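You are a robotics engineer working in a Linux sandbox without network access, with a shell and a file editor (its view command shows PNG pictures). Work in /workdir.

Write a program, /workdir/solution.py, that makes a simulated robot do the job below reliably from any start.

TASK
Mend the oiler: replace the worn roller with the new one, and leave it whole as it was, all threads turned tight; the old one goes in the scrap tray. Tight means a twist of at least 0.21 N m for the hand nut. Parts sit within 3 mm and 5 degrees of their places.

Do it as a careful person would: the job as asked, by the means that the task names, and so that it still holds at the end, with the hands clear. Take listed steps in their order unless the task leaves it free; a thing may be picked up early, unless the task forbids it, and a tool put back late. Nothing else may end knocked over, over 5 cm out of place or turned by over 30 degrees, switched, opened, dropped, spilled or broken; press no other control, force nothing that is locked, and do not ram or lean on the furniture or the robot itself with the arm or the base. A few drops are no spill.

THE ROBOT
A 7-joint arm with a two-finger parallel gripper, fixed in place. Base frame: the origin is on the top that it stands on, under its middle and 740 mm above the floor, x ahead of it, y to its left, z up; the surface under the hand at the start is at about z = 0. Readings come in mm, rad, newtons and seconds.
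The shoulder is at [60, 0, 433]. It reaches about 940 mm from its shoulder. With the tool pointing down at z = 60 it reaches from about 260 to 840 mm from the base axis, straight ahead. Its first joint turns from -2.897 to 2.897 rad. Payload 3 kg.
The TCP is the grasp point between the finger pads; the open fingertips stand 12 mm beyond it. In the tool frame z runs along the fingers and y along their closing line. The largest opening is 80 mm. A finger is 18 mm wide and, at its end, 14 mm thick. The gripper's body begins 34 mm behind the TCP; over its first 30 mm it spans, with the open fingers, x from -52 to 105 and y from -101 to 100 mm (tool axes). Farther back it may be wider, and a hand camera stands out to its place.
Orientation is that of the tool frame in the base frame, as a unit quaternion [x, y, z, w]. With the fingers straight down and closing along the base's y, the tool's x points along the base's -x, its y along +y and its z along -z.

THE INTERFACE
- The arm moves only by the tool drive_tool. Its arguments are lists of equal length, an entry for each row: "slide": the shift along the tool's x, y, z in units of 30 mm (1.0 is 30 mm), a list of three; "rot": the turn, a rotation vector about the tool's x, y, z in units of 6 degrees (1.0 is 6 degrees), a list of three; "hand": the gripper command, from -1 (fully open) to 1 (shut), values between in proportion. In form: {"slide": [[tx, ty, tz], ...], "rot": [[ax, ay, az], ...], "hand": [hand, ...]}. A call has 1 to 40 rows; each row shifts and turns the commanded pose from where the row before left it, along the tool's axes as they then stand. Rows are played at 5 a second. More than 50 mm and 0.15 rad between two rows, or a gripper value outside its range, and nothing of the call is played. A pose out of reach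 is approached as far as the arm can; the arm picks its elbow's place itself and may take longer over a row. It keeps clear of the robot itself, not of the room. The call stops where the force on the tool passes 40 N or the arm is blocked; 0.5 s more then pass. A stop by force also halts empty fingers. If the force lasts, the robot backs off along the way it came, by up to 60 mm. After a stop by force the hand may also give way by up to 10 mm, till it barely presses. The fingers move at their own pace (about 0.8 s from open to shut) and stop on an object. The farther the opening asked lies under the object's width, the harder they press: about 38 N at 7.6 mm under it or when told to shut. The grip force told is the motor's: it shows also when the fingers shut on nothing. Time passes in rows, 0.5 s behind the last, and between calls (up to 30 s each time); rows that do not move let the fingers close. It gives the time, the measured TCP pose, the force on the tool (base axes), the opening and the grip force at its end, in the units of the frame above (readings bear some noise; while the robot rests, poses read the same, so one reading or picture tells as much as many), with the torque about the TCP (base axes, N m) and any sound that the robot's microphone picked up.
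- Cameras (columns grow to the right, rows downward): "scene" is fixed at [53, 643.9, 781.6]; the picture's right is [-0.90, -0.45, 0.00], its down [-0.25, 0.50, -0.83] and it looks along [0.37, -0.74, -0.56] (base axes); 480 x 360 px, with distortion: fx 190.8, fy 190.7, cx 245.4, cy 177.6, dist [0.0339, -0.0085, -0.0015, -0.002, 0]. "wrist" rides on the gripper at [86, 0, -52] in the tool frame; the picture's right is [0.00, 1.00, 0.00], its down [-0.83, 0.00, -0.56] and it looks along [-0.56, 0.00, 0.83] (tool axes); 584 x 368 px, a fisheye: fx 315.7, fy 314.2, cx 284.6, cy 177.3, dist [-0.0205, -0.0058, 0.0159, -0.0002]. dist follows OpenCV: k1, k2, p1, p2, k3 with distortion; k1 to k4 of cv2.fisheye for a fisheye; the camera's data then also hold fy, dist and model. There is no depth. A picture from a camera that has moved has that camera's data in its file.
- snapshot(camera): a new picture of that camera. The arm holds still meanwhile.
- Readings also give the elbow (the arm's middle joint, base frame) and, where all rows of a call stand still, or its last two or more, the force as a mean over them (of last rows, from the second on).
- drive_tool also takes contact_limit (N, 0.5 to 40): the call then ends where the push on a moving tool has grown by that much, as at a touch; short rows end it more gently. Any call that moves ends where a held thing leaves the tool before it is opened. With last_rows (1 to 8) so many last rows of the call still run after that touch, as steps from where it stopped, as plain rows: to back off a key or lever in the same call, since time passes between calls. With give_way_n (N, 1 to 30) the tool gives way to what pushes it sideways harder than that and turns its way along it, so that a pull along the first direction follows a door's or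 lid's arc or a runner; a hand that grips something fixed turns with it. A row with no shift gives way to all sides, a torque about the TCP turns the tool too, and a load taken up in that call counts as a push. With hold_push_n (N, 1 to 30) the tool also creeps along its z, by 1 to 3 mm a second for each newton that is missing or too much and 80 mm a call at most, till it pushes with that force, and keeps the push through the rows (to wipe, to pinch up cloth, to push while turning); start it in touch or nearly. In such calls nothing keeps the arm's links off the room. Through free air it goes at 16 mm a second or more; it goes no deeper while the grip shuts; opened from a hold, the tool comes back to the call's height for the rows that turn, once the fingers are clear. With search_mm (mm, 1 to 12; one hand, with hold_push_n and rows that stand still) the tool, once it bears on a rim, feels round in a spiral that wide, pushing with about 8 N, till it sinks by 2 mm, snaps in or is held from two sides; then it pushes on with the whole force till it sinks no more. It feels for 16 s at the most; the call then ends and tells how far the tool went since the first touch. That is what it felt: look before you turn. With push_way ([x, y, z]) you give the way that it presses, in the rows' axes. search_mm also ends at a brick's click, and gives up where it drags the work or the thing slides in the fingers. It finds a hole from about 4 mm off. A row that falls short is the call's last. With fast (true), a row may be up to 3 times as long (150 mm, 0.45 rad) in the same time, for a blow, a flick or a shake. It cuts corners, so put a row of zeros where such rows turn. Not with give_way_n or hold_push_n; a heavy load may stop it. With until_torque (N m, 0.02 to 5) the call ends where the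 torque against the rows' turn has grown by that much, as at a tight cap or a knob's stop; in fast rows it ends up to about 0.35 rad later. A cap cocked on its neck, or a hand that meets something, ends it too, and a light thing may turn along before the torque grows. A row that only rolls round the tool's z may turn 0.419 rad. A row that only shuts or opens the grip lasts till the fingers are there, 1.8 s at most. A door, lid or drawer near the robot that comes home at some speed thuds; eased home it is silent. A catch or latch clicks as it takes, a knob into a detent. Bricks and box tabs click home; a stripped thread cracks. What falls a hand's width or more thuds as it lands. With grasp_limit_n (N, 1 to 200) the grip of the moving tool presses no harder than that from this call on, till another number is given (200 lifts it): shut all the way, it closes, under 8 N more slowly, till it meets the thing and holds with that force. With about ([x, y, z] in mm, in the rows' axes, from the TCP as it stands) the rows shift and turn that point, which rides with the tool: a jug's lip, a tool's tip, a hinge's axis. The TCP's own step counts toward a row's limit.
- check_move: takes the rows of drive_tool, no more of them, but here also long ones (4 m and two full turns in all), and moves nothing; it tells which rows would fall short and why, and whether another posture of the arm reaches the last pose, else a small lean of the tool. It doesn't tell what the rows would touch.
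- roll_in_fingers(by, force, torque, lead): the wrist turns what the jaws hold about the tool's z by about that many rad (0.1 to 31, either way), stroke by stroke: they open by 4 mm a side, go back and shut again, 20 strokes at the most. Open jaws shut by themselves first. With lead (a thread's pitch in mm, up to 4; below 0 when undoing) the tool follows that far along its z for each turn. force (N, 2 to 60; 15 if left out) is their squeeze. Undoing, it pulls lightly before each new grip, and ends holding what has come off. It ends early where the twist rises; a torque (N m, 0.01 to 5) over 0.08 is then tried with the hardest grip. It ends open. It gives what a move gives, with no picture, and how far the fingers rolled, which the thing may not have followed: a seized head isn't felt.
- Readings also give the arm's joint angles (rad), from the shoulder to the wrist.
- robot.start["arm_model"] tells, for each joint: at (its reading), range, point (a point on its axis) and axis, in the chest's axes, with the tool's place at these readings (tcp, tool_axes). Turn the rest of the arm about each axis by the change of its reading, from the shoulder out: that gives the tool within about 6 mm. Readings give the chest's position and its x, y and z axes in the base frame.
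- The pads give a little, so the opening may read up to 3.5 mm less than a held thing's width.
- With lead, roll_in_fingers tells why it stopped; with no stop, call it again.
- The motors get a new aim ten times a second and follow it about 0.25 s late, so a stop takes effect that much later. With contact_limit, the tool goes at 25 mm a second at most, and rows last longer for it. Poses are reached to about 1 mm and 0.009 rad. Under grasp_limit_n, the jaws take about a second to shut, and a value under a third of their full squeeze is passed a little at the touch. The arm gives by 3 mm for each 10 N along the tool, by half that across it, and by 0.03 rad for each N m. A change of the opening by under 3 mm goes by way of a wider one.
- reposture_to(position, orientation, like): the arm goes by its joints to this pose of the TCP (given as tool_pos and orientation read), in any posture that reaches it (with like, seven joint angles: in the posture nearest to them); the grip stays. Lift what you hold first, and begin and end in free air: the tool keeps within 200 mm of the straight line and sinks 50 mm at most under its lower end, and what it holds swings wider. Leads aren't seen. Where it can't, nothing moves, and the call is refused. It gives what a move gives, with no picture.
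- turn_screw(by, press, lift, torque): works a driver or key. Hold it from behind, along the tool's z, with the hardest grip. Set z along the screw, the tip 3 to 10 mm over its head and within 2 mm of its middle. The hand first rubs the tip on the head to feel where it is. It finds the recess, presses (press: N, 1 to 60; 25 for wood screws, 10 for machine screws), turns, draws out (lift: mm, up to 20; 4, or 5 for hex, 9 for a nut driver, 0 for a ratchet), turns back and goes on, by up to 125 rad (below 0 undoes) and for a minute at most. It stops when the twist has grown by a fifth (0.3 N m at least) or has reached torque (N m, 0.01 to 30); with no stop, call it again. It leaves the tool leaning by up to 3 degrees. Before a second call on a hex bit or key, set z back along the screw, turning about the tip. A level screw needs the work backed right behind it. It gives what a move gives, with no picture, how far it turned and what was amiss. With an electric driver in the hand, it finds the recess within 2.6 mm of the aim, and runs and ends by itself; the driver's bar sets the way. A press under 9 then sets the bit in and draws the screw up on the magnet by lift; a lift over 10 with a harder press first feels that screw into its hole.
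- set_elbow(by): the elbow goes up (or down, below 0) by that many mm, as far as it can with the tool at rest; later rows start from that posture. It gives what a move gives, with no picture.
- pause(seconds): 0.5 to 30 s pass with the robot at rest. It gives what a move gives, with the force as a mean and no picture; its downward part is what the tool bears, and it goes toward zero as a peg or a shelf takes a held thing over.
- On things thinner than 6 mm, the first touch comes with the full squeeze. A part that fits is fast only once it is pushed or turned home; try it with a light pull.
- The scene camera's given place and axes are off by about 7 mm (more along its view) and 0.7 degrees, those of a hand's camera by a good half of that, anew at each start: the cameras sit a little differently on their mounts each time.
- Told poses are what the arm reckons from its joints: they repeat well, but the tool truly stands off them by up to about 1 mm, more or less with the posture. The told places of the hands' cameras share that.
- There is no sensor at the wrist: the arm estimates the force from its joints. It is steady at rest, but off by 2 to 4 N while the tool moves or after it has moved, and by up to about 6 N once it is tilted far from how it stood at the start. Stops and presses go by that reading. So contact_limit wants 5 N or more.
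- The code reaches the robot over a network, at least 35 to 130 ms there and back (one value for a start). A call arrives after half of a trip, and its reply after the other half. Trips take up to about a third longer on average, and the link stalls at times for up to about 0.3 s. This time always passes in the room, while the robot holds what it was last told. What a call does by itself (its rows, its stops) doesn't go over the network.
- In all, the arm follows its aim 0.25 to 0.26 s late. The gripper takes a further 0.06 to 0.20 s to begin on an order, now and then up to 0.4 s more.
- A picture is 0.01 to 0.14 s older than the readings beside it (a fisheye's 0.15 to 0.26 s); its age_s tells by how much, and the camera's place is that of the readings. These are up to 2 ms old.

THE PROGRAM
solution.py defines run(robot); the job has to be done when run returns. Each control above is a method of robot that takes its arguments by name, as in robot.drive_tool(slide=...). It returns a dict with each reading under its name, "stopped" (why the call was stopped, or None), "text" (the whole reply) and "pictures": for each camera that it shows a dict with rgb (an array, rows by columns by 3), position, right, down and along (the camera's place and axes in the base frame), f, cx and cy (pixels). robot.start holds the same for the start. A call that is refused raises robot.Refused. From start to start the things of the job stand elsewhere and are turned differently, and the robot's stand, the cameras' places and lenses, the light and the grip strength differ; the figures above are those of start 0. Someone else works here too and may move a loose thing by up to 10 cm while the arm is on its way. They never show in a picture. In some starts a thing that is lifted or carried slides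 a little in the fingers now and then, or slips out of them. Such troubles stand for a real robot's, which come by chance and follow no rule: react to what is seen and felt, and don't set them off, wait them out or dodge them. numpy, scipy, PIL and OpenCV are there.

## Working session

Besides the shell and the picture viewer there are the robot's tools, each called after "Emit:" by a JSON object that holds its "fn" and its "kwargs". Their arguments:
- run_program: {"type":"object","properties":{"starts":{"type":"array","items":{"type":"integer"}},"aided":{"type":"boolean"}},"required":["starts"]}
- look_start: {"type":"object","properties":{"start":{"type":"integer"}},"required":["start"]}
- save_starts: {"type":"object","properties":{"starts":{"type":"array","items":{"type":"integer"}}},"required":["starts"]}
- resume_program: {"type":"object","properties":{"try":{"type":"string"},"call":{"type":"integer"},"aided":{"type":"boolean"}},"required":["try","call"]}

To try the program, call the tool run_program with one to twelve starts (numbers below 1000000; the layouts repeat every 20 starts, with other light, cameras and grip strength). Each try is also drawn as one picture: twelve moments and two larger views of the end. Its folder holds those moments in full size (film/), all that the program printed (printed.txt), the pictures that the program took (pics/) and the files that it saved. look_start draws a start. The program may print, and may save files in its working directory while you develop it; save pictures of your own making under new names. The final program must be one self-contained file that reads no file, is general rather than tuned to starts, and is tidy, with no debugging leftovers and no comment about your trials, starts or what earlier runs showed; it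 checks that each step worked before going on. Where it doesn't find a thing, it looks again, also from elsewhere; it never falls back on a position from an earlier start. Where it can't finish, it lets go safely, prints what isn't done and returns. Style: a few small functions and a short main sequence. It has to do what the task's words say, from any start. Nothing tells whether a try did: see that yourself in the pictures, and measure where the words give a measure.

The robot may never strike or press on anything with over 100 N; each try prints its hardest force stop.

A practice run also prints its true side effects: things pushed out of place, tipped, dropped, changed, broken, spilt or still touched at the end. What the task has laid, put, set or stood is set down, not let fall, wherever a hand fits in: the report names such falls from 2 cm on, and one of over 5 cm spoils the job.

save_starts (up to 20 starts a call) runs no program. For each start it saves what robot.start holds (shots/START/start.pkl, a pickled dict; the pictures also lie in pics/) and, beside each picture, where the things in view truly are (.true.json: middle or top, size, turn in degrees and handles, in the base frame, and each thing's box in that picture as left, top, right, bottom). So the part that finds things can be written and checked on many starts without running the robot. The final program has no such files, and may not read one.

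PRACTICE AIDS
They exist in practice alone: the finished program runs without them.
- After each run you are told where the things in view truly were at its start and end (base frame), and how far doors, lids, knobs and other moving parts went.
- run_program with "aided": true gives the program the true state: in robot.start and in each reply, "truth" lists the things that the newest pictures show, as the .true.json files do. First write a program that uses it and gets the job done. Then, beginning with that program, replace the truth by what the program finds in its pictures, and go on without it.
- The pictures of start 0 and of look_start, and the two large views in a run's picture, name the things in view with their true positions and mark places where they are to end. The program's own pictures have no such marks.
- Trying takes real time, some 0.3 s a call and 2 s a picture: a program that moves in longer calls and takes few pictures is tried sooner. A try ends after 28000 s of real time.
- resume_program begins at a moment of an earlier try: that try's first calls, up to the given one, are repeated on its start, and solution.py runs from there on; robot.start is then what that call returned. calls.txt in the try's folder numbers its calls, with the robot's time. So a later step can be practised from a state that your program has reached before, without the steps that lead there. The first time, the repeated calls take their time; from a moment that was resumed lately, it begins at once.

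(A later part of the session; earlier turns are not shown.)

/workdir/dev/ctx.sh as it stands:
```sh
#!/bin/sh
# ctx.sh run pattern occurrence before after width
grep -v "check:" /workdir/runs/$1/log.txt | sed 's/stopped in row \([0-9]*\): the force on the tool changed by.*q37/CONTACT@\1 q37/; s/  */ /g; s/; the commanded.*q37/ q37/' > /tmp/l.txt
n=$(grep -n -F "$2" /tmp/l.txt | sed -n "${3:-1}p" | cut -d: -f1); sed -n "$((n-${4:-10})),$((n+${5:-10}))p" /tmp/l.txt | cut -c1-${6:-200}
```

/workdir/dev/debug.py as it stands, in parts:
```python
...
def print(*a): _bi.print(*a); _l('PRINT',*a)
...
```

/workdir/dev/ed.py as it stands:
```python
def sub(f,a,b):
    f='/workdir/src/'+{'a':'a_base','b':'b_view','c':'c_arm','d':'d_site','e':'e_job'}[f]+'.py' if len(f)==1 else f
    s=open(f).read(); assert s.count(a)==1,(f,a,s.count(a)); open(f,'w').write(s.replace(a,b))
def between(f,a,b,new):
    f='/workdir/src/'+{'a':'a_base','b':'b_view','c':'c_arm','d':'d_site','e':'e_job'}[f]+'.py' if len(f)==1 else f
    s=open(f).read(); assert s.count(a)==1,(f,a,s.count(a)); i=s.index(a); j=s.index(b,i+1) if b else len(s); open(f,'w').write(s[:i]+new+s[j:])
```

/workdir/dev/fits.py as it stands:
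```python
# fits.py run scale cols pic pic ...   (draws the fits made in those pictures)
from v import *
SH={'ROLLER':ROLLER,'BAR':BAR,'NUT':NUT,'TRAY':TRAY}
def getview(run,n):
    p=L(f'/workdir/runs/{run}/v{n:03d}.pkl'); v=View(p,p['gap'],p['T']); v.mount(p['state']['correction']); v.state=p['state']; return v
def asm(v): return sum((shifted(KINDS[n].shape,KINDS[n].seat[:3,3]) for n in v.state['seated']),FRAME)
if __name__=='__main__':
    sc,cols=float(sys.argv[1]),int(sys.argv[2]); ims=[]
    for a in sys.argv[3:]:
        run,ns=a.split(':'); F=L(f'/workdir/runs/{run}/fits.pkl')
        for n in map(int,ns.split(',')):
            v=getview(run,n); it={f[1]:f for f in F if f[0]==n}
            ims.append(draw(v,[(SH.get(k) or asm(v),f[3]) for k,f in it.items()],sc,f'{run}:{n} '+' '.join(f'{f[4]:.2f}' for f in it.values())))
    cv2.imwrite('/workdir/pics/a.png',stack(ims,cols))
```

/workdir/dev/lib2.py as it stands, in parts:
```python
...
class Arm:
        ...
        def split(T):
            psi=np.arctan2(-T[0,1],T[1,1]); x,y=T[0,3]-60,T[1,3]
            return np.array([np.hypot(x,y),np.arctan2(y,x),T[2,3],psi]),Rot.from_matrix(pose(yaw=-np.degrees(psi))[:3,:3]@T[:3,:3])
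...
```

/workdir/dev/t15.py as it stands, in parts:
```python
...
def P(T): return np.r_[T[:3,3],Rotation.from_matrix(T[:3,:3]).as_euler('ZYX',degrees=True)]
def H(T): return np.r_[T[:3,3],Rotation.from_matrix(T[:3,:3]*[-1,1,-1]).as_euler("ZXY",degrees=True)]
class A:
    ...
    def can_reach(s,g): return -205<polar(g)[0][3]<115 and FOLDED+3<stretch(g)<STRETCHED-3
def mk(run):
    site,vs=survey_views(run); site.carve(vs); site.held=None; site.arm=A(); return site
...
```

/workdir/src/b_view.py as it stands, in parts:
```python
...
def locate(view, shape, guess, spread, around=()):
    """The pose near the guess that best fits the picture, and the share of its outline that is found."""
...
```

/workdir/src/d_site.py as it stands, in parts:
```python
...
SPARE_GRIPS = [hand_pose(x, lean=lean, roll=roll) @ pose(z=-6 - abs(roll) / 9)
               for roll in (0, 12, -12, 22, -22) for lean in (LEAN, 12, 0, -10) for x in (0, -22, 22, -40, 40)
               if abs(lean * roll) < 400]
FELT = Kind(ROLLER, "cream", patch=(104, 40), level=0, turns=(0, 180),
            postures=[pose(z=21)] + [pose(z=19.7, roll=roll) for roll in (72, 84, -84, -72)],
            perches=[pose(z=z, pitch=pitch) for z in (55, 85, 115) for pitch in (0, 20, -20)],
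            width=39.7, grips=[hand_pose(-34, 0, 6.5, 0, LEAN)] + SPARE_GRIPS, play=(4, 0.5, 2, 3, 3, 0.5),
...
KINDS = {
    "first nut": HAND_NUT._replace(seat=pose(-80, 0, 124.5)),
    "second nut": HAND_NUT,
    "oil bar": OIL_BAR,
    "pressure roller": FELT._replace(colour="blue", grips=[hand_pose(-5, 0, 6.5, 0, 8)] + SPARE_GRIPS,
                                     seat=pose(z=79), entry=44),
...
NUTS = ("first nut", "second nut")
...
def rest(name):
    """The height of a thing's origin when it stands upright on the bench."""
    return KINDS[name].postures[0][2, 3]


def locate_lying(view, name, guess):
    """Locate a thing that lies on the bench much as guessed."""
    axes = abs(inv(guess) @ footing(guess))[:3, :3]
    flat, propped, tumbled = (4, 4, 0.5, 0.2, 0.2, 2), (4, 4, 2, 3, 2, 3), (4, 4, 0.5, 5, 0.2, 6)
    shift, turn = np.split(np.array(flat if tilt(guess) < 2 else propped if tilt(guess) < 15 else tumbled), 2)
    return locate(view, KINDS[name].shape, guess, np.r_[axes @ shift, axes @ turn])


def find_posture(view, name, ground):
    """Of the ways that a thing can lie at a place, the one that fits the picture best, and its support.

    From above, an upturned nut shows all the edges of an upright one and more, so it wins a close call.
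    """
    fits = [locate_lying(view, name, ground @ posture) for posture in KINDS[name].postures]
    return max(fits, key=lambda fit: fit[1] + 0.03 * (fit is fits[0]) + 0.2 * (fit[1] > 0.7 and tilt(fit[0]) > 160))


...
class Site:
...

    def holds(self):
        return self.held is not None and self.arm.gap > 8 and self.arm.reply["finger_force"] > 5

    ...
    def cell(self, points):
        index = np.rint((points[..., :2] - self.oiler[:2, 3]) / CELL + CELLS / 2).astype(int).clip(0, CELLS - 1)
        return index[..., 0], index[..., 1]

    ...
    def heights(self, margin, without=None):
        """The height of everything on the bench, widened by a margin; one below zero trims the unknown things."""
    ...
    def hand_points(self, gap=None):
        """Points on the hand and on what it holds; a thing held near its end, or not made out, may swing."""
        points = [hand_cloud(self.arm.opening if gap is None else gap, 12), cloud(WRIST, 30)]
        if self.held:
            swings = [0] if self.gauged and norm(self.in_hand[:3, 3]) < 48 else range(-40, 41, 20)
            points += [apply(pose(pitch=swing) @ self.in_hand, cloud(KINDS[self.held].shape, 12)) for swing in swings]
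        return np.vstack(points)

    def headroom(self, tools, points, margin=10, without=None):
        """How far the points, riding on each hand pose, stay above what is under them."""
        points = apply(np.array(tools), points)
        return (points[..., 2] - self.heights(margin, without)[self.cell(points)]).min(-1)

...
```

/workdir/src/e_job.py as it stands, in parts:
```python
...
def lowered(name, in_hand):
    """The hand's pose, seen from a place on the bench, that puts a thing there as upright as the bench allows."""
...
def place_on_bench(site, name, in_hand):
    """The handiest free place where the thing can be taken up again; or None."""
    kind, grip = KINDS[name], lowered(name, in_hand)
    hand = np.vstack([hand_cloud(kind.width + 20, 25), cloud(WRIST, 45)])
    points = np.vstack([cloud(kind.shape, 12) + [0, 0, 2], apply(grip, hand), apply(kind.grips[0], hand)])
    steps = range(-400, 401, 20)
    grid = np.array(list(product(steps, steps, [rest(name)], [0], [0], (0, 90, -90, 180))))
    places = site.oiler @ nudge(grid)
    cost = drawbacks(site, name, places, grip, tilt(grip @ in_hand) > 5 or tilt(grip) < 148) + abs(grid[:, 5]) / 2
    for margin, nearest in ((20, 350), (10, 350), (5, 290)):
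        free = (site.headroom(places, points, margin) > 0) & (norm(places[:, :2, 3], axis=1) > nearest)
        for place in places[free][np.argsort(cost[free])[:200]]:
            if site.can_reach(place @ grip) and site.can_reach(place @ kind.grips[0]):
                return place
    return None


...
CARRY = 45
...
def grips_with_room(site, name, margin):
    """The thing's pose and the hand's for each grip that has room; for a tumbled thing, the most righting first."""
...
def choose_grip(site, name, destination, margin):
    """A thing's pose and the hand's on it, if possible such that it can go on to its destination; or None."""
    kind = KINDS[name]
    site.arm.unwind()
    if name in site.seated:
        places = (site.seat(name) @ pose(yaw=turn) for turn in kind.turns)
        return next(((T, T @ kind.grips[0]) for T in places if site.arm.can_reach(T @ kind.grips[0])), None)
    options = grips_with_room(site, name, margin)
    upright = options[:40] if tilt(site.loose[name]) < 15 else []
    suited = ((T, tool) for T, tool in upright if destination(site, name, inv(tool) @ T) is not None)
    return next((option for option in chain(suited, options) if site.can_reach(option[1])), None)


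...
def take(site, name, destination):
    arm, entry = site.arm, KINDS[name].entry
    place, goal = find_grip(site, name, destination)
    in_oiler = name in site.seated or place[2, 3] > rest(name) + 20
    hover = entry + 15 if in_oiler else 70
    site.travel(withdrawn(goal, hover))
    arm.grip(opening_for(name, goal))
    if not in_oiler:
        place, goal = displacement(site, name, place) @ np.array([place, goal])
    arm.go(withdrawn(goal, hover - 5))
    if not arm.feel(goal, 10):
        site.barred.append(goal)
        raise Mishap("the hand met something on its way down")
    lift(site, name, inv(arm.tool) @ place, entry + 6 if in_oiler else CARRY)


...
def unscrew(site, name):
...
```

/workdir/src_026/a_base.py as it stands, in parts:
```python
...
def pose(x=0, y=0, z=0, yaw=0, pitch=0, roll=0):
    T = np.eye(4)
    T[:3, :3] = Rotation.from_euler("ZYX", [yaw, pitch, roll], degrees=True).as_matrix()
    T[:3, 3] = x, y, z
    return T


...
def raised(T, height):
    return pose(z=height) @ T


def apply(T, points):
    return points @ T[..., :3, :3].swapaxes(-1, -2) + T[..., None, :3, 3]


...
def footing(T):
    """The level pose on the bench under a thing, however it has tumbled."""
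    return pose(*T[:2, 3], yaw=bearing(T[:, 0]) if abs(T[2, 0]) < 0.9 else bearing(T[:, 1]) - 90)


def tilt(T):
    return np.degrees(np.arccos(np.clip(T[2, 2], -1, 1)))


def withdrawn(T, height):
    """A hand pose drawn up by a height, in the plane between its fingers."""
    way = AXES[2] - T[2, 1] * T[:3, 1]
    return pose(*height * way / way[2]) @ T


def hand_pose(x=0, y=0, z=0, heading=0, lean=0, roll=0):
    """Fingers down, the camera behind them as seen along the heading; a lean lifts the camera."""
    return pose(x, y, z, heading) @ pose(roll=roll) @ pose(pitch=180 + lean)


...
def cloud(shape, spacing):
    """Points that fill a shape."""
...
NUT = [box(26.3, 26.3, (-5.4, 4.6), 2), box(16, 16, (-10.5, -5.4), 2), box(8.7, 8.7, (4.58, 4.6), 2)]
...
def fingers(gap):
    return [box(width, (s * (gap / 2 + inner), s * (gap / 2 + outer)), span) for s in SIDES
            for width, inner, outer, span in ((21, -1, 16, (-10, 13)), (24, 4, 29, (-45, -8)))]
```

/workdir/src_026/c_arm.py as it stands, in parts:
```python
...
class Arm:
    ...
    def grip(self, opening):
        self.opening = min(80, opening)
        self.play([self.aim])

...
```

```bash
cd /workdir && for r in 74 78 83 69 72; do echo == $r; awk '/DROP/{n=0} {a[++n]=$0} END{for(i=1;i<=n;i++)print a[i]}' runs/028_start$r/log.txt | grep -B1 "DROP\|POSTURE\|PRINT" | grep "PIC\|DROP\|POSTURE\|PRINT" | cut -c1-170 | head -14; done
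```

```text
== 74
DROP ('worn roller', 'scrap') [ 14.    10.88 163.1    7.97  -0.6   -0.24] [429.7, 199.8, 166.5] gap 0.0
PRINT The worn roller: the arm was stopped on its way.
       PIC 25
   POSTURE scrap tray [724.91 283.5   -0.76  -2.95   0.07  -0.05] 0.66 truth [(None, -3.0, None), ([725.0, 285.0, 18.0], -3.0, 0)]
       PIC 26
   POSTURE scrap tray [725.   283.6   -0.89  -2.82   0.04   0.37] 0.74 truth [(None, -3.0, None), ([725.0, 285.0, 18.0], -3.0, 0)]
       PIC 31
   POSTURE worn roller [413.5   72.62  20.73  83.44  -0.45  85.69] 0.48 truth [([466.0, 258.0, 26.0], 35.0, 105)]
   POSTURE worn roller [  79.07 -115.27   21.73  -92.02   -0.12    0.03] 0.41 truth [([466.0, 258.0, 26.0], 35.0, 105)]
   POSTURE worn roller [465.59 257.26  16.7   35.31   2.94  79.38] 0.82 truth [([466.0, 258.0, 26.0], 35.0, 105)]
       PIC 32
   POSTURE worn roller [466.97 258.29  21.56  34.76   5.92  77.72] 0.76 truth [([466.0, 258.0, 26.0], 35.0, 105)]
       PIC 42
   POSTURE worn roller [465.31 257.11  24.35  34.1    2.11 -68.69] 0.77 truth [([466.0, 258.0, 26.0], 35.0, 105)]
== 78
DROP ('worn roller', 'scrap') [ 14.45   9.19 166.29   7.66  -0.01  -0.24] [482.1, -199.1, 170.8] gap 0.0
PRINT The worn roller: the arm was stopped on its way.
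       PIC 22
   POSTURE scrap tray [ 749.7  -346.06   -0.53  -48.25   -0.2    -0.19] 0.72 truth [(None, -48.0, None), ([750.0, -346.0, 18.0], -48.0, 0)]
       PIC 23
   POSTURE scrap tray [ 751.75 -346.41   -0.71  -46.86   -0.1    -0.1 ] 0.74 truth [(None, -48.0, None), ([750.0, -346.0, 18.0], -48.0, 0)]
       PIC 28
   POSTURE worn roller [ 549.22 -180.06   19.14   -8.7     2.96   73.67] 0.83 truth [([548.0, -180.0, 26.0], -9.0, 108)]
       PIC 29
   POSTURE worn roller [ 551.46 -180.39   21.33   -8.43    4.65   72.79] 0.79 truth [([548.0, -180.0, 26.0], -9.0, 108)]
       PIC 40
   POSTURE worn roller [ 550.16 -182.8    20.55   -8.4     5.42   67.63] 0.83 truth [([548.0, -180.0, 26.0], -9.0, 108)]
   POSTURE worn roller [437.64 417.28  20.91  14.9    0.03  -0.13] 0.31 truth [([548.0, -180.0, 26.0], -9.0, 108)]
   POSTURE worn roller [426.1  347.75  21.61 -11.6    2.56 -82.38] 0.39 truth [([548.0, -180.0, 26.0], -9.0, 108)]
== 83
DROP ('new roller', 'fit') [-18.28  -2.38 165.99   2.    -0.24   0.02] [91.7, -498.1, 173.4] gap 0.0
PRINT The new roller: the arm was stopped on its way.
       PIC 50
   POSTURE new roller [ 339.3  -544.85   17.39   -3.23    1.08   83.42] 0.4 truth [([37.0, -518.0, 27.0], -54.0, 110)]
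   POSTURE new roller [ 326.43 -407.78   17.27   37.63    6.5   -71.15] 0.36 truth [([37.0, -518.0, 27.0], -54.0, 110)]
   POSTURE new roller [  37.4  -518.01   26.13  -54.04   -4.9   -70.73] 0.88 truth [([37.0, -518.0, 27.0], -54.0, 110)]
       PIC 51
   POSTURE new roller [  36.52 -520.06   24.3   -54.08   -7.23  -70.06] 0.85 truth [([37.0, -518.0, 27.0], -54.0, 110)]
       PIC 59
   POSTURE new roller [ -83.21 -590.71   18.62  -76.91    4.53   62.92] 0.34 truth [([37.0, -518.0, 27.0], -54.0, 110)]
   POSTURE new roller [  36.83 -519.1    24.65  -54.58   -4.88  -69.17] 0.88 truth [([37.0, -518.0, 27.0], -54.0, 110)]
   POSTURE new roller [ -97.33 -499.82   18.91  -85.6     0.46   64.3 ] 0.25 truth [([37.0, -518.0, 27.0], -54.0, 110)]
       PIC 60
   POSTURE new roller [  36.71 -519.02   24.26  -54.14   -7.06  -69.62] 0.87 truth [([37.0, -518.0, 27.0], -54.0, 110)]
== 69
DROP ('new roller', 'fit') [  0.09  -0.01 137.08  -0.24   0.16   0.07] [245.4, 366.1, 143.1] gap 0.0
PRINT The new roller: the arm was stopped on its way.
PRINT The new roller: it did not come free.
PRINT The pressure roller: the pressure roller is not where it was.
       PIC 42
   POSTURE pressure roller [ 92.29 494.8   27.22 107.79  -3.27 -70.29] 0.6 truth [([92.0, 493.0, 32.0], -73.0, 11)]
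       PIC 43
   POSTURE pressure roller [ 91.58 499.64  22.05 108.    -0.16  -0.03] 0.53 truth [([92.0, 493.0, 32.0], -73.0, 11)]
       PIC 44
   POSTURE pressure roller [ 93.89 493.88  20.9  107.96   0.    -0.2 ] 0.58 truth [([92.0, 493.0, 32.0], -73.0, 11)]
       PIC 45
   POSTURE pressure roller [ 91.64 499.86  22.21 108.27  -0.03   0.  ] 0.55 truth [([92.0, 493.0, 32.0], -73.0, 11)]
       PIC 46
   POSTURE pressure roller [ 88.62 493.61  21.56 107.58   0.11  -0.15] 0.76 truth [([92.0, 493.0, 32.0], -73.0, 11)]
== 72
DROP ('pressure roller', 'lay_aside') [-19.48  -3.49 162.27   0.03  -0.09   0.15] [519.1, 224.7, 169.0] gap 0.0
PRINT The pressure roller: the arm was stopped on its way.
       PIC 21
   POSTURE pressure roller [539.5  195.3   19.69  -1.04  -1.22  86.59] 0.51 truth [([551.0, 194.0, 68.0], 1.0, 90)]
       PIC 22
   POSTURE pressure roller [535.13 187.31  18.62  17.94  -0.28 -88.74] 0.28 truth [([551.0, 194.0, 68.0], 1.0, 90)]
       PIC 23
   POSTURE pressure roller [561.46 160.74  20.18  67.44  -0.64  79.17] 0.33 truth [([551.0, 194.0, 68.0], 1.0, 90)]
       PIC 25
   POSTURE pressure roller [561.98 232.2   18.23 111.42   1.02  73.34] 0.38 truth [([551.0, 194.0, 68.0], 1.0, 90)]
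PRINT The pressure roller: the pressure roller was not found.
       PIC 38
   POSTURE pressure roller [558.32 148.5   18.22  70.35  -0.62 -76.74] 0.37 truth [([551.0, 194.0, 68.0], 1.0, 90)]
       PIC 40
```

```bash
cd /workdir/dev && python3 fits.py 1 3 028_start72:19,21,23 028_start69:42,46 028_start74:32; cd ..; dev/ctx.sh 028_start69 "PRINT The second nut: the arm" 1 12 12 200;  dev/ctx.sh 028_start69 "PRINT The new roller: it did not come" 1 22 3 200
```

```text
 239.7 #134 drive n1 [244.5, 480.3, 136.8] F [1.0, -1.6, 0.4] Tz 0.0 gap 26.7 37.0 q37 0.042 0.967 
 242.4 #135 drive n11 [244.8, 480.4, 137.5] F [0.7, -1.7, -2.3] Tz 0.01 gap 26.7 36.8 q37 0.766 -2.548 
 243.2 #136 drive n1 [244.8, 480.4, 137.5] F [0.1, -1.7, -2.5] Tz -0.02 gap 26.7 36.7 q37 0.764 -2.545 
 244.6 #137 drive n4 8 [244.7, 480.3, 141.5] F [0.2, -1.5, -3.0] Tz -0.11 gap 26.7 37.0 q37 0.775 -2.552 
 245.3 #138 drive n1 [244.7, 480.3, 141.4] F [0.0, -1.6, -2.9] Tz -0.07 gap 26.7 37.6 q37 0.775 -2.55 
 247.3 #139 drive n7 20 [244.7, 480.0, 159.4] F [0.4, -1.3, -1.4] Tz 0.15 gap 26.7 37.0 q37 0.824 -2.58 
 PIC 13
 locate NUT [ 244.7 479.02 153.66 -108.71 -1.25 -0.17] moved [ 0.93 0.32 -0.24 -0.17 -1.25 0. ] q 0.92
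 INHAND second nut [ 0.93 0.32 -0.24 -0.17 -1.25 0. ] oil [ 78.68 -0.01 154.45 160.84 -1.22 -0.2 ] truth [([244.0, 480.0, 152.0], 109.0, 0), ([244.0, 335.0, 124.0], 88.0, 25)]
== park [] real 448
 254.4 #143 drive n24 [63.4, 597.6, 61.1] F [1.1, 0.2, -1.5] Tz 0.11 gap 0.0 28.6 stopped in row 24: the held thing left the tool q37 0.22 0.232 [ 1.3 0.8 0.2 1.9 -0.4 0.5 0.2] 
!! MISHAP in park : the arm was stopped on its way
PRINT The second nut: the arm was stopped on its way.
== recover ['second nut'] real 472
 255.4 #144 drive n1 [63.4, 597.6, 61.0] F [1.0, 0.3, -1.3] Tz 0.09 gap 15.0 0.1 q37 0.22 0.232 
 261.1 #145 drive n26 25 [63.9, 597.6, 175.5] F [-1.0, -0.8, -1.6] Tz 0.21 gap 15.0 0.0 q37 0.321 0.18 [ 1.2 0.6 0.3 2. -0.3 0.6 0.2] 
 263.2 #147 drive n7 [62.2, 613.8, 167.8] F [-1.1, -2.7, 0.6] Tz 0.12 gap 15.0 0.1 q37 0.312 0.138 
 PIC 14
 POSTURE second nut [ 83.51 593.92 10.67 135.19 -0.09 -0.07] 0.91 truth [([83.0, 594.0, 8.0], -31.0, 0), ([244.0, 335.0, 124.0], 88.0, 25)]
 268.2 #150 drive n9 [83.5, 603.3, 69.7] F [1.0, -1.2, -0.1] Tz 0.16 gap 15.0 0.0 q37 0.223 0.253 
 PIC 15
 POSTURE second nut [ 84.34 592.68 10.77 135.92 -0.06 -0.14] 0.91 truth [([83.0, 594.0, 8.0], -31.0, 0), ([244.0, 335.0, 124.0], 88.0, 25)]
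== persist ['oil bar'] real 500
== take ['oil bar'] real 500
 274.8 #153 drive n12 [245.4, 400.0, 175.7] F [-1.2, -0.8, -1.0] Tz 0.14 gap 15.0 0.1 q37 0.225 -0.15 
 490.4 #276 drive n32 [179.9, 400.4, 203.5] F [1.4, -3.1, -1.0] Tz 0.05 gap 15.0 0.1 q37 0.147 1.765 [ 1.1 0.1 0.1 2.7 -0.5 0.4 1.8] 
 PIC 38
 locate ROLLER [242.95 389.82 73.27 86.32 18.76 5.53] moved [-10.46 2.47 19.02 6.17 18.5 -5. ] q 0.55
 locate ROLLER [245.94 390.67 59.95 89.23 10.99 6.12] moved [-10.99 -0.52 2.05 6.45 -9.1 -0.69] q 0.55
 locate ROLLER [242.71 413.15 69.34 93.37 -16.77 5.31] moved [17.26 2.52 9.78 6.24 3.32 2.61] q 0.55
 locate ROLLER [244.68 400.95 103.46 90.05 2.48 -1.41] moved [ 0.64 0.65 19.21 -1.39 2.45 -0.37] q 0.77
 locate ROLLER [245.31 400.33 107.65 91.4 10.25 -0.98] moved [-7.99 0.02 21.99 -1.22 -9.79 0.84] q 0.8
 locate ROLLER [244.56 400.97 103.35 90. 2.56 -1.64] moved [ 7.15 0.77 17.72 -1.67 22.53 -0.13] q 0.77
 locate ROLLER [245.06 400.48 105.99 90.9 7.79 -1.19] moved [ 0.16 0.26 -8.26 -1.21 7.75 0.53] q 0.79
 locate ROLLER [245.33 400.3 107.76 91.38 10.24 -1.08] moved [ 2.2 -0. -6.1 -1.31 -9.8 0.81] q 0.8
 locate ROLLER [245.27 402.67 107.55 87.98 -10.9 0.25] moved [-0.08 0.04 -7.1 -0.4 9.06 -2.41] q 0.73
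== take ['new roller'] real 847
 499.4 #280 drive n19 [245.8, 366.8, 213.8] F [1.6, -1.4, -0.7] Tz -0.02 gap 15.0 0.1 q37 0.194 -0.216 [ 1. 0.2 0.2 2.4 -0.3 1. -0.2] 
 500.6 #281 drive n1 [245.8, 366.8, 213.8] F [1.4, -1.5, -0.7] Tz 0.0 gap 59.4 0.1 q37 0.194 -0.216 
 501.5 #282 drive n2 [245.8, 367.1, 209.1] F [1.1, 0.2, -0.8] Tz 0.11 gap 59.4 0.2 q37 0.192 -0.211 
 506.7 #283 drive n23 10 [245.5, 366.9, 113.7] F [0.0, -1.9, 0.2] Tz 0.23 gap 59.4 0.0 q37 0.152 -0.113 [ 1. 0.5 0.2 2.3 -0.4 0.8 -0.1] 
 508.4 #284 drive n1 [245.0, 367.2, 113.5] F [-0.6, -1.7, 0.4] Tz 0.12 gap 39.7 36.9 q37 0.154 -0.113 
 509.5 #285 drive n22 20 [244.5, 366.9, 112.8] F [-2.1, 0.0, -4.5] Tz 0.1 gap 39.7 37.3 CONTACT@3 q37 0.155 -0.113 [ 1. 0.5 0.2 2.3 -0.4 0.8 -0.1] 
 510.3 #286 drive n1 10 [244.7, 366.9, 112.8] F [-5.5, -0.8, -4.7] Tz 0.11 gap 39.7 36.9 q37 0.155 -0.117 
 511.9 #287 drive n1 [244.7, 366.9, 112.6] F [0.7, -1.8, 1.0] Tz 0.06 gap 59.7 0.1 q37 0.155 -0.117 
 516.9 #288 drive n22 15 [246.3, 367.7, 206.7] F [-1.1, -1.1, -0.8] Tz 0.13 gap 59.7 0.0 q37 0.215 -0.209 [ 0.9 0.2 0.2 2.4 -0.3 1. -0.2] 
!! MISHAP in take : it did not come free
PRINT The new roller: it did not come free.
== recover ['new roller'] real 858
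 518.0 #289 drive n1 [246.3, 367.7, 206.6] F [-0.9, -0.9, -1.0] Tz 0.14 gap 74.7 0.0 q37 0.215 -0.209 
 519.6 #290 drive n5 25 [246.4, 367.4, 217.0] F [-0.8, 0.4, -0.4] Tz 0.24 gap 74.7 0.0 q37 0.22 -0.22 
```

View /workdir/pics/a.png

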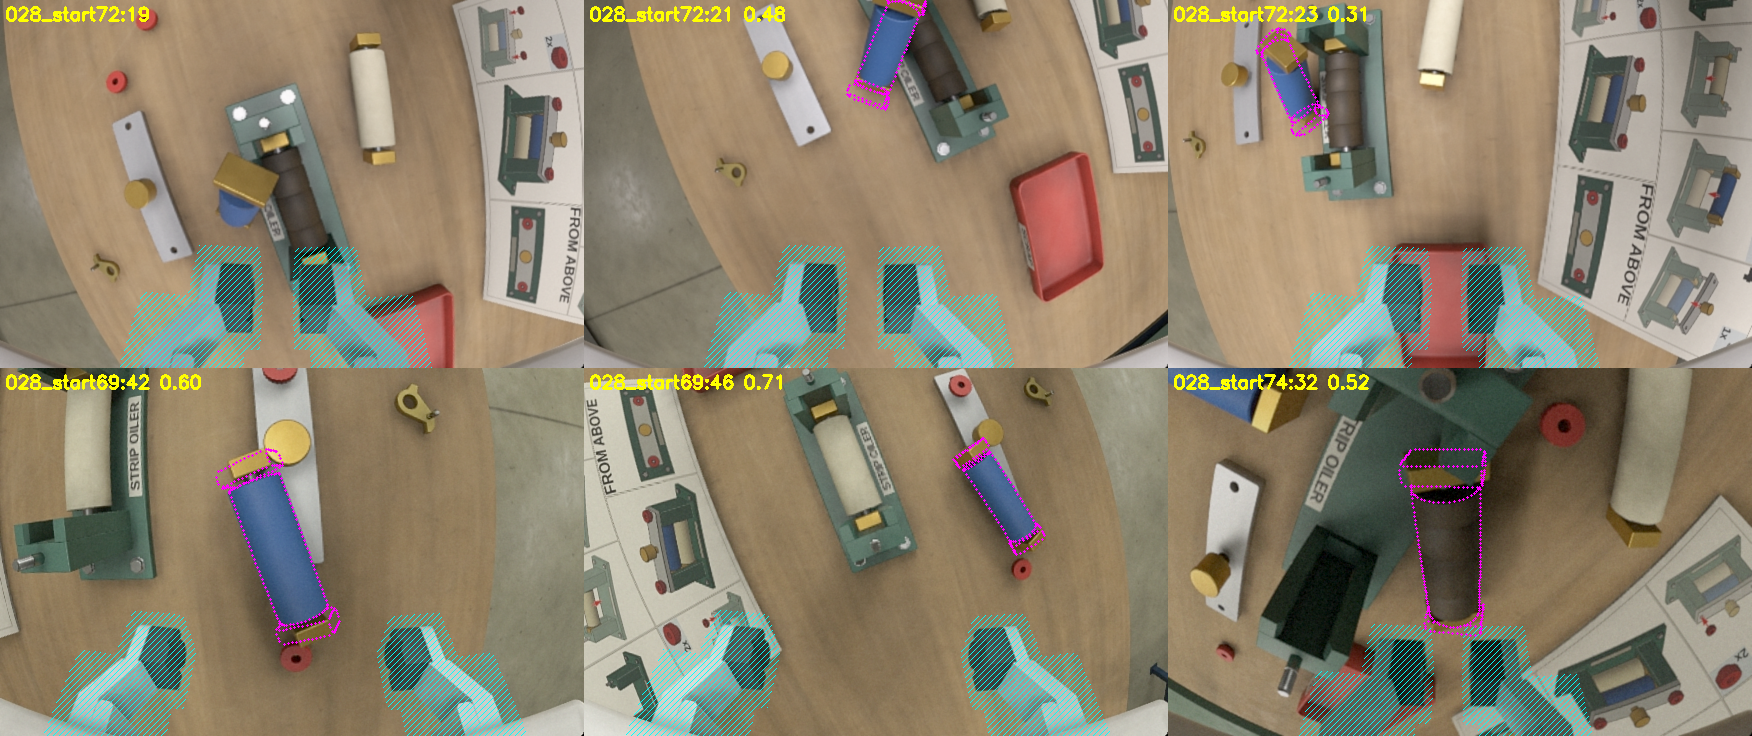

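```bash
cd /workdir && dev/ctx.sh 028_start83 "PRINT The new roller: it did not come" 1 16 32 200 | grep -v "locate ROLLER.*q 0.[0-5]"; grep -n "40 N" runs/028_start8[13]/log.txt | cut -c1-150; dev/ctx.sh 028_start81 "40 N" 1 14 3 200
```

```text
 476.9 #268 drive n1 [195.8, -807.6, 31.5] F [0.6, 2.0, -0.3] Tz 0.06 gap 58.5 0.1 q37 0.351 -2.485 
 479.5 #269 drive n10 15 [194.4, -807.2, 61.0] F [1.7, 1.7, 0.1] Tz 0.11 gap 58.5 0.1 q37 0.347 -2.459 
== persist ['new roller'] real 862
== take ['new roller'] real 862
 485.5 #272 drive n25 [59.5, -204.9, 94.6] F [-1.4, 0.1, -1.0] Tz -0.02 gap 58.5 0.0 q37 -0.194 0.002 [-1.3 0.3 -0.2 2.9 -0.5 0.3 0. ] 
 486.8 #273 drive n1 [59.5, -205.0, 94.5] F [-1.9, -0.6, -1.4] Tz -0.07 gap 59.5 0.1 q37 -0.194 0.002 
 PIC 38
 locate ROLLER [ 77.04 -231.76 21.68 -56.06 -0.01 0.15] moved [-2.11 0.61 0.84 0.08 -0. -0.08] q 0.87
 488.6 #275 drive n2 [58.8, -204.0, 91.3] F [-1.6, -0.3, -0.7] Tz -0.07 gap 59.5 0.0 q37 -0.202 0.01 
 492.4 #276 drive n16 10 [58.9, -203.8, 26.2] F [-2.4, -0.9, -0.3] Tz -0.09 gap 59.5 0.1 q37 -0.246 0.084 [-1.3 0.6 -0.2 2.8 -0.6 0.1 0.1] 
 493.9 #277 drive n1 [58.6, -203.9, 26.4] F [-1.9, -0.5, 0.6] Tz -0.09 gap 39.8 34.5 q37 -0.253 0.093 
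 495.0 #278 drive n12 20 [58.4, -204.3, 26.2] F [-1.3, -3.7, 1.0] Tz 0.02 gap 39.8 34.9 stopped in row 1: the force on the tool passed its limit at 40 N (the readings are from af q37 -0.25 0.091 
 495.8 #279 drive n1 10 [58.3, -204.2, 26.0] F [-3.1, -1.0, -0.6] Tz -0.01 gap 39.8 35.9 stopped in row 1: the force on the tool passed its limit at 40 N (the readings are from af q37 -0.25 0.093 
 497.3 #280 drive n1 [58.3, -204.2, 26.2] F [-1.3, -0.3, -0.7] Tz -0.03 gap 59.8 0.1 q37 -0.248 0.093 
 500.5 #281 drive n13 15 [58.8, -203.6, 71.5] F [-1.3, -0.3, -1.1] Tz 0.01 gap 59.8 0.1 q37 -0.234 0.042 [-1.3 0.4 -0.2 2.9 -0.6 0.2 0. ] 
!! MISHAP in take : it did not come free
PRINT The new roller: it did not come free.
== recover ['new roller'] real 875
 501.7 #282 drive n1 [58.8, -203.6, 71.4] F [-1.9, -0.4, -0.4] Tz 0.01 gap 74.8 0.1 q37 -0.234 0.042 
 507.1 #283 drive n24 25 [58.7, -203.7, 174.5] F [-1.6, -0.9, 0.2] Tz -0.04 gap 74.8 0.0 q37 -0.681 -0.054 [-0.9 -0.1 -0.7 3. -0.5 0.7 -0.1] 
 510.1 #284 drive n7 [58.7, -203.6, 420.0] F [-1.0, 0.3, 0.4] Tz -0.02 gap 74.8 0.1 q37 -0.651 0.155 
 513.1 #285 repos n0 [56.904989701455165, -429.9888613804454, 420.0] [0.7096469891321703, 0.7045574148468282, -4.345334568826344e-17, 4.3141699145385097e-17] [np.float64(-1.5779940873134153), 0, 0, 2,
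 516.3 #287 drive n12 [80.9, -254.2, 174.4] F [-1.8, -1.5, 0.9] Tz -0.04 gap 74.8 0.0 q37 0.307 0.005 
 PIC 39
 POSTURE new roller [ 77.55 -232.44 20.51 -56.73 0.11 0.11] 0.82 truth [([77.0, -232.0, 21.0], -57.0, 0)]
 526.9 #290 drive n24 [57.7, -257.0, 148.5] F [-0.4, 0.1, 0.7] Tz 0.09 gap 74.8 0.1 q37 -1.086 -3.531 [-0.1 0.3 -1.1 3. 1.4 0.3 -3.5] 
 PIC 40
 POSTURE new roller [ 77.42 -232.18 20.05 -56.62 -0.14 -0. ] 0.88 truth [([77.0, -232.0, 21.0], -57.0, 0)]
== take ['new roller'] real 899
 531.8 #292 drive n7 [58.4, -257.2, 420.2] F [-0.5, -0.4, -0.1] Tz 0.09 gap 74.8 0.1 q37 -2.391 -3.25 
 540.1 #293 repos n0 [56.268616357091425, -429.9838098999885, 420.0] [0.7101681619091555, 0.7040320886227924, -4.348525831692033e-17, 4.3109532191446416e-17] [np.float64(-1.5794740720837668), 0, 0, 2,
 545.5 #296 drive n18 [60.2, -203.9, 96.9] F [-2.1, -1.8, 0.1] Tz -0.08 gap 74.8 0.0 q37 -0.483 -0.387 [-0.8 0.3 -0.5 3. 0. 0.3 -0.4] 
 546.5 #297 drive n1 [60.3, -203.8, 96.9] F [-1.8, -0.8, -0.3] Tz -0.04 gap 59.8 0.1 q37 -0.482 -0.389 
 PIC 41
 locate ROLLER [ 77.24 -232.6 20.83 -56.94 -0.17 -0.15] moved [ 0.26 -0.38 0.77 -0.15 -0.03 -0.32] q 0.87
 548.2 #299 drive n2 [59.8, -204.8, 92.1] F [-0.2, -0.3, 0.7] Tz 0.11 gap 59.8 0.0 q37 -0.454 -0.398 
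 552.2 #300 drive n17 10 [59.6, -204.8, 26.7] F [0.3, 0.3, 0.6] Tz 0.12 gap 59.8 0.0 q37 -0.223 -0.428 [-1.1 0.7 -0.2 2.8 0.1 0.1 -0.4] 
 553.4 #301 drive n1 [59.6, -204.8, 26.8] F [0.2, -0.7, 0.0] Tz 0.16 gap 39.8 34.9 q37 -0.223 -0.428 
 556.1 #302 drive n12 20 [59.5, -204.6, 65.6] F [-1.5, -1.3, 0.4] Tz 0.04 gap 0.0 26.6 stopped in row 11: the held thing left the tool q37 -0.328 -0.424 
 PIC 42
!! MISHAP in take : it slipped out of the fingers
PRINT The new roller: it slipped out of the fingers.
== recover ['new roller'] real 916
 557.4 #304 drive n1 [59.5, -204.7, 65.7] F [-1.4, -1.6, 0.5] Tz 0.04 gap 15.0 0.1 q37 -0.33 -0.424 
 563.0 #305 drive n25 25 [59.3, -204.1, 175.4] F [-1.0, -1.9, 0.0] Tz 0.17 gap 15.0 0.1 q37 -0.883 -0.021 [-0.7 -0.2 -0.9 3. -0.6 0.7 -0. ] 
 565.9 #306 drive n7 [59.2, -204.6, 420.0] F [-1.3, -0.4, -0.5] Tz 0.03 gap 15.0 0.1 q37 -0.665 0.166 
 568.9 #307 repos n0 [59.03464684136717, -429.99891638616845, 420.0] [0.7079000661624696, 0.706312605244428, -4.33463775071034e-17, 4.324917356050083e-17] [np.float64(-1.5730413360263864), 0, 0, 2, 0,
 572.3 #309 drive n13 [81.6, -253.5, 172.5] F [-1.2, -1.0, -0.5] Tz -0.06 gap 15.0 0.1 q37 0.272 0.009 [-1.8 0. 0.3 2.9 0. 0.7 0. ] 
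 PIC 43
runs/028_start81/log.txt:390: 534.4 #303 drive n1 [302.7, 397.9, 27.7] F [0.7, -0.9, 1.6] Tz 0.08 gap 39.5 39.8 stopped in row 1: the force on the too
runs/028_start83/log.txt:351: 495.0 #278 drive n12 20 [58.4, -204.3, 26.2] F [-1.3, -3.7, 1.0] Tz 0.02 gap 39.8 34.9 stopped in row 1: the force on th
runs/028_start83/log.txt:352: 495.8 #279 drive n1 10 [58.3, -204.2, 26.0] F [-3.1, -1.0, -0.6] Tz -0.01 gap 39.8 35.9 stopped in row 1: the force on t
 509.5 #289 drive n11 15 [230.1, 380.4, 65.8] F [0.8, -0.2, 0.0] Tz 0.05 gap 45.8 0.0 q37 -0.539 -1.145 
 514.1 #291 drive n19 [282.2, 423.1, 170.9] F [-0.5, 0.6, 0.8] Tz 0.0 gap 45.8 0.1 q37 -0.67 -0.291 [ 1.8 0.6 -0.7 2.1 0.4 1.1 -0.3] 
 PIC 39
 POSTURE worn roller [ 269.81 398.08 20.09 -179.32 0.05 -0.05] 0.87 truth [([269.0, 398.0, 21.0], -179.0, 0)]
 518.3 #294 drive n7 [258.0, 372.7, 144.7] F [-0.4, -1.0, 1.6] Tz -0.02 gap 45.8 0.0 q37 -0.539 -0.518 
 PIC 40
 POSTURE worn roller [ 270.18 398.3 19.97 -178.94 -0.11 -0.09] 0.87 truth [([269.0, 398.0, 21.0], -179.0, 0)]
== take ['worn roller'] real 917
 525.6 #298 drive n23 [304.5, 398.9, 97.6] F [0.4, -0.8, 1.4] Tz -0.01 gap 45.8 0.1 q37 -0.738 -1.47 [ 1.9 0.7 -0.7 2.5 -0.4 -0.1 -1.5] 
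 526.6 #299 drive n1 [304.5, 398.8, 97.5] F [-0.3, -1.3, 1.0] Tz -0.03 gap 59.8 0.2 q37 -0.738 -1.47 
 PIC 41
 locate ROLLER [ 268.82 397.25 20.22 -179.19 -0.03 -0.07] moved [ 1.38 1.03 0.25 0.02 0.08 -0.25] q 0.89
 528.3 #301 drive n2 [302.4, 397.5, 93.1] F [1.3, -0.3, 2.8] Tz 0.01 gap 59.8 0.0 q37 -0.74 -1.457 
 532.3 #302 drive n17 10 [303.0, 397.9, 27.6] F [0.6, -0.5, 2.8] Tz 0.09 gap 59.8 0.1 q37 -0.646 -1.395 [ 1.8 1. -0.6 2.4 -0.3 -0.2 -1.4] 
 534.4 #303 drive n1 [302.7, 397.9, 27.7] F [0.7, -0.9, 1.6] Tz 0.08 gap 39.5 39.8 stopped in row 1: the force on the tool passed its limit at 40 N (the readings are from af q37 -0.646 -1.388 
 537.6 #304 drive n13 20 [303.0, 397.9, 72.4] F [1.2, -1.6, -1.7] Tz -0.14 gap 39.5 40.5 q37 -0.71 -1.421 [ 1.9 0.8 -0.7 2.5 -0.4 -0.1 -1.4] 
 PIC 42
 locate ROLLER [ 268.94 397.73 65.77 -179.46 -0.57 -0.14] moved [-0.09 -0.27 1.15 0.02 -0.71 0.06] q 0.8
```

```bash
cd /workdir/dev && cat > p3.py <<'EOF'
from ed import *
sub('d','''               if abs(lean * roll) < 400]
''','''               if abs(lean * roll) < 400]
SPARE_GRIPS += [hand_pose(x, lean=lean, roll=roll) @ pose(z=-6 - abs(roll) / 6)
                for lean in (44, 60) for roll in (0, 12, -12) for x in (22, 40)]
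''')
sub('d',"postures=[pose(z=21)] + [pose(z=19.7, roll=roll) for roll in (72, 84, -84, -72)],",
"postures=[pose(z=21), pose(z=28, pitch=7), pose(z=28, pitch=-7)]\n            + [pose(z=19.7, roll=roll) for roll in (72, 84, -84, -72)],")
between('d','def locate_lying(','def find_posture','''def locate_lying(view, name, guess):
    """Locate a thing that lies on the bench much as guessed: flat, rolling on its rim, or leaning on something."""
    shape, axes = KINDS[name].shape, abs(inv(guess) @ footing(guess))[:3, :3]
    flat, rolling, leaning = (4, 4, 0.5, 0.2, 0.2, 2), (4, 4, 0.5, 5, 0.2, 6), (4, 4, 2.5, 4, 3, 4)
    shift, turn = np.split(np.array(flat if tilt(guess) < 2 else rolling if shape is NUT else leaning), 2)
    return locate(view, shape, guess, np.r_[axes @ shift, axes @ turn])


''')
sub('d','''    def holds(self):''','''    def on_oiler(self, name):
        return name in self.seated or name in self.loose and self.loose[name][2, 3] > rest(name) + 20

    def holds(self):''')
sub('e','''    in_oiler = name in site.seated or place[2, 3] > rest(name) + 20
    hover = entry + 15 if in_oiler else 70
''','''    on_oiler = site.on_oiler(name)
    hover = entry + 15 if on_oiler else 70
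''')
sub('e',"    if not in_oiler:","    if not on_oiler:")
sub('e',"entry + 6 if in_oiler else CARRY)","entry + 6 if on_oiler else CARRY)")
sub('e','''    if name in site.seated:
        unscrew(site, name) if KINDS[name].shape is NUT else take(site, name, place_on_bench)
''','''    if name in site.seated and name in NUTS:
        unscrew(site, name)
    elif site.on_oiler(name):
        take(site, name, place_on_bench)
''')
sub('e','''apply(grip, hand), apply(kind.grips[0], hand)])
''','''apply(grip, hand), apply(kind.grips[0], hand)])
    points[:, 2] = points[:, 2].clip(-rest(name) - 3)
''')
EOF
python3 p3.py; cat > t35.py <<'EOF'
from t15 import *
for run,n,name in (('028_start74',32,'worn roller'),('028_start78',29,'worn roller'),('028_start83',51,'new roller'),('028_start69',43,'pressure roller'),('028_start69',42,'pressure roller'),('028_start82',38,'new roller'),('028_start66',26,'new roller')):
    site=mk(run); v=getview(run,n); site.loose=dict(v.state['loose']); site.seated=v.state['seated']; site.oiler=v.state['oiler']
    tr=[x for x in L(f'/workdir/runs/{run}/v{n:03d}.pkl')['truth'] if x['name']==name][0]; t=time.time()
    T,q=find_posture(v,name,footing(site.loose[name])); site.loose[name]=T
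    print(run,P(T),round(q,2),tr['centre'],tr['yaw'],tr['tilt'],'oil',P(inv(site.oiler)@T)[[0,1,3]],round(time.time()-t,1))
    o=grips_with_room(site,name,5); c=choose_grip(site,name,seat_for,5)
    if c is None: print('    none',len(o)); continue
    ih=inv(c[1])@c[0]; site.loose.pop(name); pl=place_on_bench(site,name,ih); low=lowered(name,ih)
    print('    ',len(o),H(inv(footing(c[0]))@c[1]),'low',H(low),round(tilt(low@ih)),None if pl is None else P(inv(site.oiler)@pl))
EOF
python3 t35.py
```

```text
028_start74 [465.86 257.33  23.54  34.36   6.7   76.83] 0.77 [466.0, 258.0, 26.0] 35.0 105 oil [16.62 63.24 34.28] 3.0
    none 0
028_start78 [ 551.31 -180.33   21.72   -8.51    4.69   73.63] 0.8 [548.0, -180.0, 26.0] -9.0 108 oil [16.84 66.58 36.63] 3.1
     1 [44.17  0.   25.32 -0.    0.   44.  ] low [ 40.91   3.36   5.71  -0.   -30.49  16.28] 45 [ 320. -120.   21.  180.    0.    0.]
028_start83 [  36.7  -519.52   25.35  -54.26   -6.68  -69.94] 0.86 [37.0, -518.0, 27.0] -54.0 110 oil [-30.71 -58.87  35.72] 2.8
    none 0
028_start69 [ 92.03 494.22  30.84 107.65   1.85 -10.75] 0.88 [92.0, 493.0, 32.0] -73.0 11 oil [ 95.16 152.57  17.2 ] 2.7
     104 [-36.79  -1.37  36.1   -0.    12.    26.  ] low [-36.6   -0.14   6.59  -0.38   1.24  27.82] 0 [-400. -220.   21.   -0.    0.    0.]
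028_start69 [ 92.41 493.54  32.32 107.27   4.53 -10.08] 0.86 [92.0, 493.0, 32.0] -73.0 11 oil [ 94.47 152.2   16.82] 2.3
     105 [-36.79  -1.37  35.86  -0.    12.    26.  ] low [-36.39  -0.22   6.58  -0.94   1.88  30.46] 0 [-400. -240.   21.  180.    0.    0.]
028_start82 [550.37 169.33  25.85 124.19  -8.37  81.19] 0.55 [550.0, 169.0, 26.0] 123.0 80 oil [-42.16 -74.54  78.75] 2.5
     8 [ 0.   -3.16 33.68  0.   22.   -0.  ] low [  0.73   4.76   6.87  -6.12 -34.72   1.46] 25 [-400. -300.   21.    0.    0.    0.]
028_start66 [397.03 309.26  18.57  16.14  -0.09  67.82] 0.88 [396.0, 308.0, 20.0] 16.0 112 oil [-103.68   65.17   15.9 ] 2.0
     13 [41.25  0.   26.87  0.    0.   12.  ] low [40.38 -4.68  6.88 -0.   34.25  6.02] 34 [-240.   60.   21.  180.    0.    0.]
```

```bash
cd /workdir/dev && cat > t36.py <<'EOF'
from t15 import *
for run,n,name in (('028_start74',32,'worn roller'),('028_start78',29,'worn roller'),('028_start83',51,'new roller')):
    site=mk(run); v=getview(run,n); site.loose=dict(v.state['loose']); site.seated=v.state['seated']; site.oiler=v.state['oiler']
    place,q=find_posture(v,name,footing(site.loose[name])); site.loose[name]=place; kind=KINDS[name]
    print(run,{k:P(inv(site.oiler)@T)[:2].round() for k,T in site.loose.items()})
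    hand = np.vstack([site.hand_points(kind.width + 20), cloud(fingers(kind.width), 8)])
    keys=list(product((0,180),(22,40,47),(26,44,52,60,70),(0,12,-12,22,-22)))
    goals=[]
    for turn,x,lean,roll in keys:
        T=place@pose(yaw=turn); grip=hand_pose(x,lean=lean,roll=roll)@pose(z=-6-abs(roll)/6)
        goals.append(raised(footing(T), max(21, T[2, 3] + T[2, 0] * grip[0, 3])) @ grip)
    for m in (5,-15):
        room=site.headroom([[g,withdrawn(g,70)] for g in goals],hand,m,without=name).min(1)
        print(m,[(keys[i],int(room[i]),site.can_reach(goals[i])) for i in np.argsort(-room)[:7]])
    for k in keys:
        if k[1:]==(40,60,0) or k[1:]==(40,44,0):
            g=goals[keys.index(k)]; pts=apply(g,hand); d=pts[:,2]-site.heights(5,name)[site.cell(pts)]; i=d.argmin(); print('   ',k,int(d[i]),hand[i].round(),apply(inv(site.oiler),pts[i:i+1]).round())
EOF
python3 t36.py
```

```text
028_start74 {'new roller': array([-125.,  125.]), 'scrap tray': array([276.,  89.]), 'first nut': array([-91.,  74.]), 'second nut': array([328., -95.]), 'oil bar': array([ 140., -100.]), 'pressure roller': array([ -20., -140.]), 'worn roller': array([17., 63.])}
5 [((0, 47, 44, 12), -10, np.True_), ((0, 40, 44, 12), -18, np.True_), ((0, 47, 44, 22), -27, np.True_), ((0, 47, 26, 12), -29, np.True_), ((0, 40, 52, 22), -31, np.True_), ((0, 40, 44, 22), -31, np.True_), ((0, 47, 26, 0), -36, np.True_)]
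-15 [((0, 47, 44, 0), 11, np.False_), ((0, 47, 44, 12), -10, np.True_), ((0, 40, 52, 0), -11, np.False_), ((0, 47, 52, 0), -16, np.False_), ((0, 40, 52, 12), -16, np.False_), ((0, 40, 44, 12), -18, np.True_), ((0, 47, 52, 12), -20, np.False_)]
    (0, 40, 44, 0) -212 [-32. 103. -94.] [[ 68. 223.  71.]]
    (0, 40, 60, 0) -245 [-32. 103. -83.] [[ 69. 223.  38.]]
    (180, 40, 44, 0) -101 [-53.   0. -43.] [[-76.   0.  28.]]
    (180, 40, 60, 0) -121 [-53.   0. -43.] [[-73.   2.   8.]]
028_start78 {'new roller': array([-203.,  -90.]), 'scrap tray': array([276.,  92.]), 'first nut': array([-76., -20.]), 'second nut': array([ 120., -220.]), 'oil bar': array([ -20., -160.]), 'pressure roller': array([ 160., -100.]), 'worn roller': array([17., 67.])}
5 [((0, 47, 26, 0), 20, np.True_), ((0, 47, 26, 12), 12, np.True_), ((0, 40, 44, 0), 11, np.True_), ((0, 47, 44, 0), 9, np.True_), ((0, 40, 52, 0), 6, np.False_), ((0, 47, 52, 0), 0, np.False_), ((0, 40, 44, 12), -3, np.True_)]
-15 [((0, 47, 26, 0), 20, np.True_), ((0, 47, 26, 12), 12, np.True_), ((0, 47, 26, -12), 12, np.False_), ((0, 40, 44, 0), 11, np.True_), ((0, 40, 44, -12), 10, np.False_), ((0, 47, 44, -12), 10, np.False_), ((0, 40, 52, -12), 10, np.False_)]
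    (0, 40, 44, 0) 11 [ 10. -46.  13.] [[66. 46. 23.]]
    (0, 40, 60, 0) -4 [ -32. -103.  -72.] [[177.  58.  32.]]
    (180, 40, 44, 0) -108 [-53.  11. -43.] [[-67.  -9.  24.]]
    (180, 40, 60, 0) -127 [-53.  11. -43.] [[-64.  -7.   4.]]
028_start83 {'scrap tray': array([276.,  90.]), 'first nut': array([-140., -220.]), 'second nut': array([ 81., -20.]), 'oil bar': array([   0., -160.]), 'pressure roller': array([ -16., -146.]), 'worn roller': array([260., 100.]), 'new roller': array([-31., -59.])}
5 [((180, 47, 52, 22), -2, np.False_), ((180, 47, 44, 22), -2, np.False_), ((180, 47, 44, 12), -4, np.False_), ((180, 47, 60, 22), -5, np.False_), ((180, 47, 26, 22), -5, np.False_), ((180, 47, 52, 12), -7, np.False_), ((180, 47, 60, 12), -9, np.False_)]
-15 [((180, 47, 52, 22), -2, np.False_), ((180, 47, 44, 22), -2, np.False_), ((180, 47, 44, 12), -4, np.False_), ((180, 47, 60, 22), -5, np.False_), ((180, 47, 26, 22), -5, np.False_), ((180, 47, 52, 12), -7, np.False_), ((180, 47, 60, 12), -9, np.False_)]
    (0, 40, 44, 0) -102 [-53. -22. -43.] [[ 73. -11.  30.]]
    (0, 40, 60, 0) -121 [-53. -22. -43.] [[ 71. -13.  10.]]
    (180, 40, 44, 0) -16 [-12.  59.  -8.] [[ -44. -141.   24.]]
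    (180, 40, 60, 0) -22 [-12.  59.  -8.] [[ -44. -141.   18.]]
```

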